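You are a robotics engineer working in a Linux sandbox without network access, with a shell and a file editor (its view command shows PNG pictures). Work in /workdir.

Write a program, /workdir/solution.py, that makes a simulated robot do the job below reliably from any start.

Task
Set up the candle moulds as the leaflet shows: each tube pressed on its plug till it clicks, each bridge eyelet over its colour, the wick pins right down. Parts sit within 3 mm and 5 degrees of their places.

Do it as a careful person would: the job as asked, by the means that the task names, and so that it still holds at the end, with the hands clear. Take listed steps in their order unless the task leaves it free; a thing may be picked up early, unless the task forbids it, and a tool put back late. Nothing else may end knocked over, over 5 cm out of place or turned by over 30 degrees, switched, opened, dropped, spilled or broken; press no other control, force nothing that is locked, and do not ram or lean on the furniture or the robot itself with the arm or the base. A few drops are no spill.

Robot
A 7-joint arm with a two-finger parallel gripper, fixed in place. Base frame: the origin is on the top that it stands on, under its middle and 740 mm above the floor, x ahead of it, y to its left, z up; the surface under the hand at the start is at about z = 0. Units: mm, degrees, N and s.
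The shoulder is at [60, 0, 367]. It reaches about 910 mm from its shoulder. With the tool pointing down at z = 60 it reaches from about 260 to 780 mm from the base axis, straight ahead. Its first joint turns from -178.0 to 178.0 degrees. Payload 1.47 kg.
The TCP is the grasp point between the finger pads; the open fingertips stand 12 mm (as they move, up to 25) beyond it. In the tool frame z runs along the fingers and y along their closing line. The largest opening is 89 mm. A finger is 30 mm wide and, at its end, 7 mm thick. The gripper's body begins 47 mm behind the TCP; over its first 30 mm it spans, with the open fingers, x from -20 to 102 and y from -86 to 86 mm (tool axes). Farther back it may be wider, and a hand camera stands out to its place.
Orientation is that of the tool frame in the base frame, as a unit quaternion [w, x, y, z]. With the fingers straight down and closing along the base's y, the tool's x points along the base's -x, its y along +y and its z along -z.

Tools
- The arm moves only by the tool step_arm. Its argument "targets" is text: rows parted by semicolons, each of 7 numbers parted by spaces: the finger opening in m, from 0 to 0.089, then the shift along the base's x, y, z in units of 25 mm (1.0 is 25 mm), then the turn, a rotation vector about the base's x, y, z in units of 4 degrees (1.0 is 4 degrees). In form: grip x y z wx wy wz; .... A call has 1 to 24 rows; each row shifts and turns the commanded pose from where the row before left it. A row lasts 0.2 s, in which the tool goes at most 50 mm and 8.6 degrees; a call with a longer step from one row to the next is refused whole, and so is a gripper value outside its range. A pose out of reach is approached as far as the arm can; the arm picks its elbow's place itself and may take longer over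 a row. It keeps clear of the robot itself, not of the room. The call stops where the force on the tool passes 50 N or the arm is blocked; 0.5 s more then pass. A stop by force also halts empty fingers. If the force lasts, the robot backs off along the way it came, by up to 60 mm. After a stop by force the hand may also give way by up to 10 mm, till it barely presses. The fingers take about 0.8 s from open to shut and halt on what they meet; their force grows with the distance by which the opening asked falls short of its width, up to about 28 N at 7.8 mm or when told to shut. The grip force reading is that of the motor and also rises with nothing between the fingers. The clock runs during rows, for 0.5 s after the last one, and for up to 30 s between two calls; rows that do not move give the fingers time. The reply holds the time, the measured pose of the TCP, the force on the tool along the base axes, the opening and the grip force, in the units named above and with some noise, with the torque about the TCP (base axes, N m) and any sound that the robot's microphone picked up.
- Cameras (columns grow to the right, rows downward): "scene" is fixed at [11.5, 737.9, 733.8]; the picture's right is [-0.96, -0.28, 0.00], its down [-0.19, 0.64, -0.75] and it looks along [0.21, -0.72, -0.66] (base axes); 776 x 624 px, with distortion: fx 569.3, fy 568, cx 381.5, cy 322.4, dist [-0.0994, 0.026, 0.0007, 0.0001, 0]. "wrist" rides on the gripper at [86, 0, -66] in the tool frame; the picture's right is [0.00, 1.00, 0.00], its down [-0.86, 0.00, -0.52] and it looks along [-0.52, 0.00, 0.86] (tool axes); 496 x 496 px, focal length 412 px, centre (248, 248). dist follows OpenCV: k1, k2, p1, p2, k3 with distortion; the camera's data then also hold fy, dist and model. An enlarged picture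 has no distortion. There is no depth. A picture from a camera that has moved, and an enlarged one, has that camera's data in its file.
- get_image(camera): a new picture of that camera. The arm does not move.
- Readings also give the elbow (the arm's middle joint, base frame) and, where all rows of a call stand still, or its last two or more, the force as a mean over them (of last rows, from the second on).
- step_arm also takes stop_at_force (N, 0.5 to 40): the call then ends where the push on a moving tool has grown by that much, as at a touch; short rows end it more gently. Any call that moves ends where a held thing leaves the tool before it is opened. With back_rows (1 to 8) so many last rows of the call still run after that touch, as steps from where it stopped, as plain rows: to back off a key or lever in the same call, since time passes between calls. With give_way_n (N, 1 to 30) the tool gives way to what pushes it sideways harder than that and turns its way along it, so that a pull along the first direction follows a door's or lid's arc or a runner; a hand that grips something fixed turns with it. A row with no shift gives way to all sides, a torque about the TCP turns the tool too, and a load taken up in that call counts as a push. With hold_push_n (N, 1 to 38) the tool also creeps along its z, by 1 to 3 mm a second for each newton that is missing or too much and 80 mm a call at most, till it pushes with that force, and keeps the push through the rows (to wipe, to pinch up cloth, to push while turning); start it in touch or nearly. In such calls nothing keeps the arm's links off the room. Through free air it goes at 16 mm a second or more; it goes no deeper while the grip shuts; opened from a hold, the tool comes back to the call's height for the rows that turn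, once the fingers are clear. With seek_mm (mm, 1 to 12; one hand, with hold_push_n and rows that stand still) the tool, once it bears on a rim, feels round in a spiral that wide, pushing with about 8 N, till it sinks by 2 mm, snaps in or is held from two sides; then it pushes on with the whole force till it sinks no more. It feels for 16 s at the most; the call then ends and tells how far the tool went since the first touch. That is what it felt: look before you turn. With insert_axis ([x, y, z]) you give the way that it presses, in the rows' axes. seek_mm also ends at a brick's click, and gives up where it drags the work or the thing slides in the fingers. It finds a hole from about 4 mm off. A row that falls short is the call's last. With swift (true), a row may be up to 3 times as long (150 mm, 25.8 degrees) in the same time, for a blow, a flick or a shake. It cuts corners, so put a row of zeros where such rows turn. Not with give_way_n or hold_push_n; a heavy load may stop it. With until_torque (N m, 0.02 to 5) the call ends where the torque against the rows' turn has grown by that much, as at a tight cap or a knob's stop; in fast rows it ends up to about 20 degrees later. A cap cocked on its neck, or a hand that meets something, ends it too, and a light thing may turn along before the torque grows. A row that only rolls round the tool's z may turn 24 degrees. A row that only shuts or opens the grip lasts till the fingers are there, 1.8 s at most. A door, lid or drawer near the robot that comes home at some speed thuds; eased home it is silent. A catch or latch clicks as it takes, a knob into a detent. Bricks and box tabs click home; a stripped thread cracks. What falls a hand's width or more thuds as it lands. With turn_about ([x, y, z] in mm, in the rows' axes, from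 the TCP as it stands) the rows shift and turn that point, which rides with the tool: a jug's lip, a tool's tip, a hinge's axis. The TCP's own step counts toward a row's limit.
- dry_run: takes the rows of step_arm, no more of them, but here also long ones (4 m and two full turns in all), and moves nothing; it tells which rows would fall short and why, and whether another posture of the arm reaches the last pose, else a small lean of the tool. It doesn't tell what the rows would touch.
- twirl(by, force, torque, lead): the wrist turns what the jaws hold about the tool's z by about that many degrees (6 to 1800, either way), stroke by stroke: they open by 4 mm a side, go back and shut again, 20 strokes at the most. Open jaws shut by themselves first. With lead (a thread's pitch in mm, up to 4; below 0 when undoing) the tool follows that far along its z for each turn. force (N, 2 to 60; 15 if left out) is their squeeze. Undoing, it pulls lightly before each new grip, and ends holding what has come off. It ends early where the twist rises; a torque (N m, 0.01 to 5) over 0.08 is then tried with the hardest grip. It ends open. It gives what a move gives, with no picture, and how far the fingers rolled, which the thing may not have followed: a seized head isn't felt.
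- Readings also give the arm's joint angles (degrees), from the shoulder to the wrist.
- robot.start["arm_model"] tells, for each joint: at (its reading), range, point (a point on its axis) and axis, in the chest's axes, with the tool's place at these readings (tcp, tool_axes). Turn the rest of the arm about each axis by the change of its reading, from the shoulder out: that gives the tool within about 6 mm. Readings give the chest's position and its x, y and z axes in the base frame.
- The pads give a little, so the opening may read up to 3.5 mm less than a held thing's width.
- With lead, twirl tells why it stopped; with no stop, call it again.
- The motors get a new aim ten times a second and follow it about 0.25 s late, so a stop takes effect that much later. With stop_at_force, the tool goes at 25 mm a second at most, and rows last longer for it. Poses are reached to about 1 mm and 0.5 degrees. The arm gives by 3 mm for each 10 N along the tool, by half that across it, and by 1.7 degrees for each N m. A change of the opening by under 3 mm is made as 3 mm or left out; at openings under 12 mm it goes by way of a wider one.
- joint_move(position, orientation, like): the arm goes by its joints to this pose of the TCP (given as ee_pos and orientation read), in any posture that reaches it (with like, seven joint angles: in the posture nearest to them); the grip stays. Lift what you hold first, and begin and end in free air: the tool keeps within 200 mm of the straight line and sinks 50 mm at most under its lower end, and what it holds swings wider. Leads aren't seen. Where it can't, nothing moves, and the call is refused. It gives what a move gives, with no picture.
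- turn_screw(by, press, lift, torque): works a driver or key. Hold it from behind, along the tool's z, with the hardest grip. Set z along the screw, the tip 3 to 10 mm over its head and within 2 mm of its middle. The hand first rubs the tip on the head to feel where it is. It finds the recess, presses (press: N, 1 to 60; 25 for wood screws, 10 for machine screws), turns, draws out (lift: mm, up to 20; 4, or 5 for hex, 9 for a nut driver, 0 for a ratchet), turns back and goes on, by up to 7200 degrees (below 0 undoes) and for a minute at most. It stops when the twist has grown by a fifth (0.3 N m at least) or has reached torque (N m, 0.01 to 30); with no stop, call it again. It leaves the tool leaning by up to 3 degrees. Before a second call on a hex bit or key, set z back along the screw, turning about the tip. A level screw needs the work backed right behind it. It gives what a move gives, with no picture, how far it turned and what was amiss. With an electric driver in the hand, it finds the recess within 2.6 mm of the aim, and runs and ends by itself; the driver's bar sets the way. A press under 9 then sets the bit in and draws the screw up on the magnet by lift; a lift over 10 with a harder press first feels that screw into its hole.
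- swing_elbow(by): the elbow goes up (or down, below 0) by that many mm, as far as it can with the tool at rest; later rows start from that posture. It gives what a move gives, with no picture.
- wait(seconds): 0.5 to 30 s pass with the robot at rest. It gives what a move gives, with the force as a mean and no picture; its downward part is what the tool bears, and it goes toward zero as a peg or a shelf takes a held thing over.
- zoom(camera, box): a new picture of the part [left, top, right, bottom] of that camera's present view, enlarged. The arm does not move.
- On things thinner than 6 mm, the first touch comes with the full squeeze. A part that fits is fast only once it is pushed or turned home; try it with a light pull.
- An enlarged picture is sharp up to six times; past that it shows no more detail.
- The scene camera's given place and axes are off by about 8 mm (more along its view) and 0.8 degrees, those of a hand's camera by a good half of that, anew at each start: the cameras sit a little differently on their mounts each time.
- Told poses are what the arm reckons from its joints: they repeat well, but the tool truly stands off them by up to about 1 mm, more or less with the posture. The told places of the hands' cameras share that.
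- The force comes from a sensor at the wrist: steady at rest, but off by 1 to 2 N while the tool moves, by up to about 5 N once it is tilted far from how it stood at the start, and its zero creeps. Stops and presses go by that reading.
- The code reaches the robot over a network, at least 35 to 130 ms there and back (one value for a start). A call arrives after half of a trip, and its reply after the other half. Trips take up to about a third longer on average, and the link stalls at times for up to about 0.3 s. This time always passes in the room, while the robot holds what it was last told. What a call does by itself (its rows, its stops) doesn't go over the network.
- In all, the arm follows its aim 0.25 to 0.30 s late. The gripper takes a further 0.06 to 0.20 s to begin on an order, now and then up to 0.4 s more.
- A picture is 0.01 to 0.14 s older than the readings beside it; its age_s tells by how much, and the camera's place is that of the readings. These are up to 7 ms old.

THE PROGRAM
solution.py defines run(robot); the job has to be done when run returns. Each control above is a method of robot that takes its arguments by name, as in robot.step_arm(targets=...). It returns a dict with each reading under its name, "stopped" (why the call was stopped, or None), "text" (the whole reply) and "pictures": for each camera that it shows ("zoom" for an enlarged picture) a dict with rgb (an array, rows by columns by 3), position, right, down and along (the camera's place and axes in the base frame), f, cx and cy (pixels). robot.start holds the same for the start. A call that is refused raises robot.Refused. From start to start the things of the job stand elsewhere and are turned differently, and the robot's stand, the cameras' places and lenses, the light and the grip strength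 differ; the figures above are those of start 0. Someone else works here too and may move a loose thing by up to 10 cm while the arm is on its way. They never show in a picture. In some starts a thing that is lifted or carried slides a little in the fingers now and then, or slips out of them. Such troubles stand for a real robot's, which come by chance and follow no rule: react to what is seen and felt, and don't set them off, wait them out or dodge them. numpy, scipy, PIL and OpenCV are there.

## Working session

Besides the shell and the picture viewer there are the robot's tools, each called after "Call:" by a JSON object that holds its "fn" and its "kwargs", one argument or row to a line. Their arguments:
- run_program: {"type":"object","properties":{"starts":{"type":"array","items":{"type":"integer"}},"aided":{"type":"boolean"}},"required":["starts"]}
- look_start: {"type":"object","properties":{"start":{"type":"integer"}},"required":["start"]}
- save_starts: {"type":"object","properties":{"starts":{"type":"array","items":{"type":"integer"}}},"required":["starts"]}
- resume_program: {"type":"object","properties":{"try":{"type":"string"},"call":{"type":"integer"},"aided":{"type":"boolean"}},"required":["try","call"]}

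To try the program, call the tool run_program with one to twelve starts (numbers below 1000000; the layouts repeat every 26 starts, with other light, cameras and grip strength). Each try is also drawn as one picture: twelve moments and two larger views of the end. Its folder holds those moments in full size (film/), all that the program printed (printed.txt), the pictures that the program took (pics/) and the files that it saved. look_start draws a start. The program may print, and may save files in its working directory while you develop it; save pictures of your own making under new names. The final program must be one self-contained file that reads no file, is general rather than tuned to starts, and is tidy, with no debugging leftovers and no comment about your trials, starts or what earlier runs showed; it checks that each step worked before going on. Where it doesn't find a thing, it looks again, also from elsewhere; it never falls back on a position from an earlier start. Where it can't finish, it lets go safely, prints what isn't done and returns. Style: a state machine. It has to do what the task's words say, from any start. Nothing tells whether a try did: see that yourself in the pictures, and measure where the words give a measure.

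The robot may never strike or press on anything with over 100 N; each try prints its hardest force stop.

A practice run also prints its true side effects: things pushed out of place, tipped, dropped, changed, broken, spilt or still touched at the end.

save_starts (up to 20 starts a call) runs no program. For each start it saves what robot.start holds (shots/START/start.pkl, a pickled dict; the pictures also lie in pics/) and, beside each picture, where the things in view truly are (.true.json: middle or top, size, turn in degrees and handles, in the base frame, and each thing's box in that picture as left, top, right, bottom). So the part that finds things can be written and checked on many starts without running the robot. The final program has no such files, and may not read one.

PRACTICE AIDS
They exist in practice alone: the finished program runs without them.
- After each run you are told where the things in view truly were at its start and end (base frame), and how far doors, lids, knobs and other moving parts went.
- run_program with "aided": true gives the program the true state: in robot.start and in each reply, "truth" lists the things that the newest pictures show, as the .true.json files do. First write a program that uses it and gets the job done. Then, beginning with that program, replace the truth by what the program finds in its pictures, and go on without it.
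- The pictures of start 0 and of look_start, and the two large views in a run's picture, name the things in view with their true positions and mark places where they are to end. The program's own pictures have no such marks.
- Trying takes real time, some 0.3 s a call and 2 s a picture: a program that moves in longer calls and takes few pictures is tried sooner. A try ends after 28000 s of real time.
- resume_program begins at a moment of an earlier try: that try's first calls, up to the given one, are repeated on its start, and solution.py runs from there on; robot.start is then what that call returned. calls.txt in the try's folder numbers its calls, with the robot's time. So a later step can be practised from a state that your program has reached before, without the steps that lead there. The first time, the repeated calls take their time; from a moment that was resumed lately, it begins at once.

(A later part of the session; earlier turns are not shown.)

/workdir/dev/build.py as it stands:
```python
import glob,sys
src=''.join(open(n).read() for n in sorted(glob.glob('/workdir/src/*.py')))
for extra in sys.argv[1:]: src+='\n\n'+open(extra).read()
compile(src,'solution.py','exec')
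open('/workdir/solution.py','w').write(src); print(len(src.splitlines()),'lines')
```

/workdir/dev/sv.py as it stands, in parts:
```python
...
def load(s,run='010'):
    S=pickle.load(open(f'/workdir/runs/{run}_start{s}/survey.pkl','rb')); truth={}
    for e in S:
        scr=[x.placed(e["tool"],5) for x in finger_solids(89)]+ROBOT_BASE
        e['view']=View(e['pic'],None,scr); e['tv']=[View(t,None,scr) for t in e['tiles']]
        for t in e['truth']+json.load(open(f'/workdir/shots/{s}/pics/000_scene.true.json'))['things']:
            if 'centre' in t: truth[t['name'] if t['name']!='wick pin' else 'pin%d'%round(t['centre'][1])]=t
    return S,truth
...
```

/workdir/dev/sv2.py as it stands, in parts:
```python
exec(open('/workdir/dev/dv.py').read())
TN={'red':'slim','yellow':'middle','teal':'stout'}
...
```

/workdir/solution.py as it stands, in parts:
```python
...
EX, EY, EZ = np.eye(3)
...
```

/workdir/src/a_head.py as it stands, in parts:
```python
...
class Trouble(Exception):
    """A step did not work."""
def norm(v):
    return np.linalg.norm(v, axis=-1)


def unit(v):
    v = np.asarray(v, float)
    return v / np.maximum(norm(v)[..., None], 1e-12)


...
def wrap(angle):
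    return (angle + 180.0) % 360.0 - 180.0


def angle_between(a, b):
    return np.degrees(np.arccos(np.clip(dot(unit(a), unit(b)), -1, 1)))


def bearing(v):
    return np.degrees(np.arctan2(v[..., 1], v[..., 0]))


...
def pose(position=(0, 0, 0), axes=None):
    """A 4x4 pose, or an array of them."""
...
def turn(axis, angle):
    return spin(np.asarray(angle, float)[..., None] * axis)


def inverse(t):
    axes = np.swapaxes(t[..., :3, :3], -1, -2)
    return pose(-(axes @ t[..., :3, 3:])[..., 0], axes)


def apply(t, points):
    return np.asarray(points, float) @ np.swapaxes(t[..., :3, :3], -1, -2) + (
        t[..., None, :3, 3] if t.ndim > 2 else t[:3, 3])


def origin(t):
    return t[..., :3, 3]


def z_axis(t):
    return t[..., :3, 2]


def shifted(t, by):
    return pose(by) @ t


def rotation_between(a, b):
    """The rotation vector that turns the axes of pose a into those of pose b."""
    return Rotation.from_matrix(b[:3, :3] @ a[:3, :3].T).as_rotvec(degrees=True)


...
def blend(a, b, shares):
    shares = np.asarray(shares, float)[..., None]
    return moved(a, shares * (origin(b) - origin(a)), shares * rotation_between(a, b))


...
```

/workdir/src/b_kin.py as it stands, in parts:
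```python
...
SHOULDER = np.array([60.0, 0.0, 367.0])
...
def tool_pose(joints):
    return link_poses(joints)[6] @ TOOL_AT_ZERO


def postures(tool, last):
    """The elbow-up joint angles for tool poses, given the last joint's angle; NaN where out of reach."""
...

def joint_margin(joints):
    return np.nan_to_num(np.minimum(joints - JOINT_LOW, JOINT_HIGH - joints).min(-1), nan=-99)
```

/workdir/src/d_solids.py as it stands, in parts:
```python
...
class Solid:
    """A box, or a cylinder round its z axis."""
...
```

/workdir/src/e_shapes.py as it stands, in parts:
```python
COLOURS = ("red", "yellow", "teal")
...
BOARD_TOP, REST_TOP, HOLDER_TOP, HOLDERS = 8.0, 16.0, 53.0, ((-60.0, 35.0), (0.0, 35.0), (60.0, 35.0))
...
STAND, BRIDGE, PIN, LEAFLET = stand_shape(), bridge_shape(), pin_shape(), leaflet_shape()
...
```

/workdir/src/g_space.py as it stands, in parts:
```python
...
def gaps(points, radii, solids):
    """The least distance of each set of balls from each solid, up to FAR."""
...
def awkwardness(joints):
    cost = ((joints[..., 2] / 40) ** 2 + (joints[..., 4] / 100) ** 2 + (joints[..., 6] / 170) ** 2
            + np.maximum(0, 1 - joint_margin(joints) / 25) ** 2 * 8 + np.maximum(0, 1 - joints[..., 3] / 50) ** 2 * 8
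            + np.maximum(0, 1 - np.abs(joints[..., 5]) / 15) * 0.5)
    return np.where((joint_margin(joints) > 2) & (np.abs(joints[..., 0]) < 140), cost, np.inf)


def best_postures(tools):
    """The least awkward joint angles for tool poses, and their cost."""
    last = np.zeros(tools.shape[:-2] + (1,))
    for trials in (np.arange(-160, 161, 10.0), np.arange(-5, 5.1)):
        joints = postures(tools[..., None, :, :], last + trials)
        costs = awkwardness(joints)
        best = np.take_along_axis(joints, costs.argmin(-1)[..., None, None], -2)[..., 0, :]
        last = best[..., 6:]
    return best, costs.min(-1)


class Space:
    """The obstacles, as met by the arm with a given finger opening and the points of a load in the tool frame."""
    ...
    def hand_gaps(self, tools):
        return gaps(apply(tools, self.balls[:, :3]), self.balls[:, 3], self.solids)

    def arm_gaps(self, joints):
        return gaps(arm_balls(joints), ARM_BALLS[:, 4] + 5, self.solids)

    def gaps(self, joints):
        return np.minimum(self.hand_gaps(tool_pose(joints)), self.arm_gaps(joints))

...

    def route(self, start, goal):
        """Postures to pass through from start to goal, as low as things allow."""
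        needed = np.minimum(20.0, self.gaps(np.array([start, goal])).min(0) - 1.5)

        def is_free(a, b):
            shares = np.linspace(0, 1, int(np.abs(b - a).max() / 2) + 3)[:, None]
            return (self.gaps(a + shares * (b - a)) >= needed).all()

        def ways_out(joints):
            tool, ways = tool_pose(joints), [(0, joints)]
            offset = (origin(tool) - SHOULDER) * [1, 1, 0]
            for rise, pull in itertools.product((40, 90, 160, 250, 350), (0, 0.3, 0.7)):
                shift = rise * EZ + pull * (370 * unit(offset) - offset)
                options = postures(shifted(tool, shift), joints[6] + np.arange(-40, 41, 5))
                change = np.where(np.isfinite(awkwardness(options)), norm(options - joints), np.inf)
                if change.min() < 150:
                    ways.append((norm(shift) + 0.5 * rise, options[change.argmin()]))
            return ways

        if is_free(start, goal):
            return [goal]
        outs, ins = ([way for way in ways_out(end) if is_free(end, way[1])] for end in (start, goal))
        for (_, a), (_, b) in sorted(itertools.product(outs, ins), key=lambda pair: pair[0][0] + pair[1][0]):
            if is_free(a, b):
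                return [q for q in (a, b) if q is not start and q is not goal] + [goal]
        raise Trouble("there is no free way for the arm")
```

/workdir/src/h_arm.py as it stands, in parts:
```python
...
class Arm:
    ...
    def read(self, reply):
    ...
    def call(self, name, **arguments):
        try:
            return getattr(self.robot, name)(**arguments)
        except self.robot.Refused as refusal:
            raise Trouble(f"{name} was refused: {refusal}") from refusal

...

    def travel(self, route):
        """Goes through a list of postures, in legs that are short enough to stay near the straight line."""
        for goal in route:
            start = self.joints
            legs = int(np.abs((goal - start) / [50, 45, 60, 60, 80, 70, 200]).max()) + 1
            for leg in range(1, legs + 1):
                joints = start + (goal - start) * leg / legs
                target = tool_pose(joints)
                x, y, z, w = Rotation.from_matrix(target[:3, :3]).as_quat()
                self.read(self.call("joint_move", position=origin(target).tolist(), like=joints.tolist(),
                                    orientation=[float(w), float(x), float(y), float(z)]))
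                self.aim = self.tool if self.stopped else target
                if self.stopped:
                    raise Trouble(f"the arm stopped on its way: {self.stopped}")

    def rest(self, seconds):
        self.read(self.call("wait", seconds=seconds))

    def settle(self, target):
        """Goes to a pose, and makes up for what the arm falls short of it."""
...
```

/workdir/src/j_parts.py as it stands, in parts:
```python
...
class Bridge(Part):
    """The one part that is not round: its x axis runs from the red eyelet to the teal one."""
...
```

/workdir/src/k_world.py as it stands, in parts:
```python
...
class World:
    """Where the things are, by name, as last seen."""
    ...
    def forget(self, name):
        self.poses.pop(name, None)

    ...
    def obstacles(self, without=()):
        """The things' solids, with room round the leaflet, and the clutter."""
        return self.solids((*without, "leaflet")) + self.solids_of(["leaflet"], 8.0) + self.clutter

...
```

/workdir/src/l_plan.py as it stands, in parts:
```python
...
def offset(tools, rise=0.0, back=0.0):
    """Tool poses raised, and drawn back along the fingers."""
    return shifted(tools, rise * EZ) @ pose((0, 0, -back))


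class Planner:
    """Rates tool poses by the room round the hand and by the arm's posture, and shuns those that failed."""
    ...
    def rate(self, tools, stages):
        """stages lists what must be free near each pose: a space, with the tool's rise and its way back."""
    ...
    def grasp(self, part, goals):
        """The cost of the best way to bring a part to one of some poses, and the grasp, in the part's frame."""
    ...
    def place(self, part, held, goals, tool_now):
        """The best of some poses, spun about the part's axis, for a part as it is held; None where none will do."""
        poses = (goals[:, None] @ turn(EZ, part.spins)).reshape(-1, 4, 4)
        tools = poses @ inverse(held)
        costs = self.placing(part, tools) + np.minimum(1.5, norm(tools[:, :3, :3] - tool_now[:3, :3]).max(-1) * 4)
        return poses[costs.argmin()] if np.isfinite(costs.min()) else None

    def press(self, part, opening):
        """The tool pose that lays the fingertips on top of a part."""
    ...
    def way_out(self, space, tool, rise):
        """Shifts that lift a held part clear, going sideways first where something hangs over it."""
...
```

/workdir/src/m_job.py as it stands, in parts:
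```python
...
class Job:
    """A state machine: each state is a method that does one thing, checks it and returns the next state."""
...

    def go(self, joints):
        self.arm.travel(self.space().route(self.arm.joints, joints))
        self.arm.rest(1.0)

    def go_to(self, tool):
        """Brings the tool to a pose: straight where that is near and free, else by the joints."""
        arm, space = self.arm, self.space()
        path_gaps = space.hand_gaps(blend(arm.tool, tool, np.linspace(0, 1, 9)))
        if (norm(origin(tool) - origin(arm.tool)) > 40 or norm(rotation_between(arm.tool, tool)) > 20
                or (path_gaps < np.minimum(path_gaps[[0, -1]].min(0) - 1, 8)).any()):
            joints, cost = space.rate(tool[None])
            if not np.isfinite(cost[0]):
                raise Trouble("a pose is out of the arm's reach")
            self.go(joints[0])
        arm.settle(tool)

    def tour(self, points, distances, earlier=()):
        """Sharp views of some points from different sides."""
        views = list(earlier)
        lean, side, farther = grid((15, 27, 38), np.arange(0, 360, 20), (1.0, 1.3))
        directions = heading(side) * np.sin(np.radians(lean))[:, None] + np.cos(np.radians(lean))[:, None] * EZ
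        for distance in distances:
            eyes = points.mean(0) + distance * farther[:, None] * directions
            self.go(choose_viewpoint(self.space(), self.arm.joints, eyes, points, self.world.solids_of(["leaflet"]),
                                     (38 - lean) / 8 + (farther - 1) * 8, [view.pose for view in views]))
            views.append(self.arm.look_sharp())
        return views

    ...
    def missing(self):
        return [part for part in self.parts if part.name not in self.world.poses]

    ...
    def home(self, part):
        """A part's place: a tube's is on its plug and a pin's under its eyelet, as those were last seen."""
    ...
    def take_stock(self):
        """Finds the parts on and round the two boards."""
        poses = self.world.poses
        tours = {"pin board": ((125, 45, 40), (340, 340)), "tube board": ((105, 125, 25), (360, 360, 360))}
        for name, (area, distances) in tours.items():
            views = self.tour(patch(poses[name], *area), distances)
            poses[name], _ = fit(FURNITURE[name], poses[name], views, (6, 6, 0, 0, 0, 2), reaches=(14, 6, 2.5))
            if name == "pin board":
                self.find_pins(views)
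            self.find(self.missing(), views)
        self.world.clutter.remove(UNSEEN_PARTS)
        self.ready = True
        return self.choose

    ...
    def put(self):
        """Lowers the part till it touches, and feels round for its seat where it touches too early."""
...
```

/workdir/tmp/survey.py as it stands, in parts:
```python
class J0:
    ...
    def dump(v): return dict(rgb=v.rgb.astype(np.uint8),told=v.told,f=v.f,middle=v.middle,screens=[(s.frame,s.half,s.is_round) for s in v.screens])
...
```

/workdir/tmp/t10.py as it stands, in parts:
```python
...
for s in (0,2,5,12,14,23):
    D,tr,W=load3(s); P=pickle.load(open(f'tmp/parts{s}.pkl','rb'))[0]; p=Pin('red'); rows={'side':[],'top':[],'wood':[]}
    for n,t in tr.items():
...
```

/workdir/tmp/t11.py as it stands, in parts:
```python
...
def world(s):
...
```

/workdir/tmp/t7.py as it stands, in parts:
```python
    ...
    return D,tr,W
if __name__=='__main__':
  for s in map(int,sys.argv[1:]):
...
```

```bash
cd /workdir && cat > dev/wrap.py <<'E'
import pickle as _pickle, time as _time, traceback as _tb
class Recorder:
    def __init__(s, robot):
        s._r=robot; s.start=robot.start; s.Refused=robot.Refused; s.log=[('start',{},s.slim(robot.start))]; s.truth={}; s.t=0
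    def slim(s,r):
        r=dict(r)
        if r.get('pictures'): r['pictures']={k:dict(p,rgb=cv2.imencode('.png',np.asarray(p['rgb'],np.uint8))[1]) for k,p in r['pictures'].items()}
        return r
    def __getattr__(s,name):
        def f(**kw):
            try: r=getattr(s._r,name)(**kw)
            except s.Refused as e:
                s.log.append((name,kw,{'refused':str(e)})); TR(f'  !refused {name} {e}'); raise
            s.log.append((name,kw,s.slim(r))); s.t=r.get('time_s',s.t)
            if r.get('stopped') and 'as was asked' not in r['stopped']: TR(f"  !{len(s.log)-1} {name} stopped: {r['stopped'][:90]}")
            if r.get('heard'): TR(f"  !{len(s.log)-1} heard {r['heard']} F={r.get('wrist_force')}")
            return r
        return f
TRACE=[]
def TR(t): TRACE.append(t)
_fit=fit; FITS=[]
def fit(shape,at,views,*a,**k):
    r=_fit(shape,at,views,*a,**k); FITS.append((shape,at,views,r)); return r
def _r(v): return np.round(v,1).tolist()
def traced(job,robot,name):
    f=getattr(job,name)
    def g():
        n=len(robot.log); FITS.clear(); t=_time.time(); k=len(TRACE); note=''
        try: return f()
        except Trouble as e: note=f' TROUBLE {e}'; raise
        finally:
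            p=job.part
            if name in('reach','carry','let_go','review','look_in_hand','check'):
                note=''.join(f' [{r[1]:.2f} d{_r(origin(r[0])-origin(at))} r{norm(rotation_between(at,r[0])):.1f}]' for _,at,_,r in FITS)+note
            if name=='put' and job.held is not None: note=f' h={job.arm.tool[2,3]-(job.goal@inverse(job.held))[2,3]:.1f} calls={len(robot.log)-n}'+note
            if name=='take': note=f' open={job.arm.opening} lean={angle_between(z_axis(job.arm.tool),-EZ):.0f}'+note
            if name=='calibrate': note=f" mount {_r(origin(job.arm.mount))} {np.round(rotation_between(np.eye(4),job.arm.mount),2)} stand {_r(origin(job.world.poses['stand'])[:2])} {bearing(job.world.poses['stand'][:3,0]):.1f}"+note
            if name=='take_stock': note=f' missing {[q.name for q in job.missing()]}'+note
            if name!='choose' or note: TRACE.insert(k,f"{n} {robot.t:.0f}s {name} {p.name[:10] if p else ''}{note}")
    g.__name__=name
    setattr(job,name,g)
def run(robot):
    robot=Recorder(robot); job=Job(robot); t0=_time.time()
    for name in 'survey calibrate take_stock search choose choose_parking reach take carry choose_other_place put let_go finish_part review get_free give_up look_in_hand check'.split():
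        if hasattr(job,name): traced(job,robot,name)
    try: job.run()
    except Exception: TR(_tb.format_exc()); print('CRASH')
    TR(f'end {robot.t:.0f}s real {_time.time()-t0:.0f}s calls {len(robot.log)}')
    open('trace.txt','w').write('\n'.join(TRACE)+'\n')
    if not getattr(robot._r,'replay',0): _pickle.dump(robot.log,open('log.pkl','wb'))
    return job if getattr(robot._r,'replay',0) else None
E
python dev/build.py dev/wrap.py
```

```text
1885 lines
```

Call:
{"fn": "run_program", "kwargs": {
  "starts": [0],
  "aided": true
}}

```text
start 0: the program ran to its end; ended at 149 s after 118 calls; force stops 0; side effects: cm plug2 is still touched; picture: runs/013_start0/film.png
truly, at the start (base frame, mm): candle mould stand middle [283.0, 79.0, 62.0], turned -73.0 degrees; red mould plug middle [119.0, 319.0, 16.0], turned -142.0 degrees; wick pin middle [225.0, -151.0, 63.0], turned -90.0 degrees; yellow mould plug middle [243.0, 290.0, 19.0], turned 171.0 degrees; wick pin middle [225.0, -211.0, 63.0], turned -90.0 degrees; teal mould plug middle [315.0, 305.0, 19.0], turned -90.0 degrees; wick pin middle [225.0, -271.0, 63.0], turned -90.0 degrees; pin bridge middle [155.0, -210.0, 21.0], turned -90.0 degrees; slim mould tube middle [179.0, 406.0, 24.0], turned -96.0 degrees; middle mould tube middle [240.0, 395.0, 43.0], turned -90.0 degrees; stout mould tube middle [306.0, 411.0, 32.0], turned -66.0 degrees; tube board middle [245.0, 350.0, 4.0], turned -90.0 degrees; purple towel middle [211.0, 621.0, 28.0], its own corners [[150.0, 677.0, 55.0], [118.0, 568.0, 33.0], [268.0, 558.0, 38.0], [302.0, 674.0, 8.0]], 18% lying open; green linen box middle [210.0, 620.0, 35.0], turned -90.0 degrees; leaflet middle [492.0, 106.0, 133.0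], turned -94.0 degrees
truly, at the end (base frame, mm): candle mould stand middle [283.0, 79.0, 62.0], turned -73.0 degrees; red mould plug middle [119.0, 319.0, 16.0], turned -142.0 degrees; wick pin middle [225.0, -151.0, 63.0], turned -90.0 degrees; yellow mould plug middle [243.0, 290.0, 19.0], turned 171.0 degrees; wick pin middle [225.0, -211.0, 63.0], turned -90.0 degrees; teal mould plug middle [314.0, 304.0, 171.0], turned -90.0 degrees; wick pin middle [225.0, -271.0, 63.0], turned -90.0 degrees; pin bridge middle [155.0, -210.0, 21.0], turned -90.0 degrees; slim mould tube middle [179.0, 403.0, 24.0], turned -96.0 degrees; middle mould tube middle [240.0, 395.0, 43.0], turned -90.0 degrees; stout mould tube middle [307.0, 408.0, 32.0], turned -76.0 degrees; tube board middle [245.0, 350.0, 4.0], turned -90.0 degrees; leaflet middle [492.0, 106.0, 133.0], turned -94.0 degrees; purple towel middle [211.0, 621.0, 28.0], its own corners [[150.0, 677.0, 55.0], [118.0, 568.0, 33.0], [268.0, 558.0, 38.0], [302.0, 674.0, 8.0]], 18% lying open; green linen box middle [210.0, 620.0, 35.0], turned -90.0 degrees
Setback: there is no free way for the arm
Setback: there is no free way for the arm
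Setback: there is no free way for the arm
Setback: there is no free way for the arm
Setback: there is no free way for the arm
Setback: there is no free way for the arm
Setback: there is no free way for the arm
Setback: there is no free way for the arm
Not done: red plug, yellow plug, teal plug, red tube, yellow tube, teal tube, bridge, pin for the red mould, pin for the yellow mould, pin for the teal mould
```

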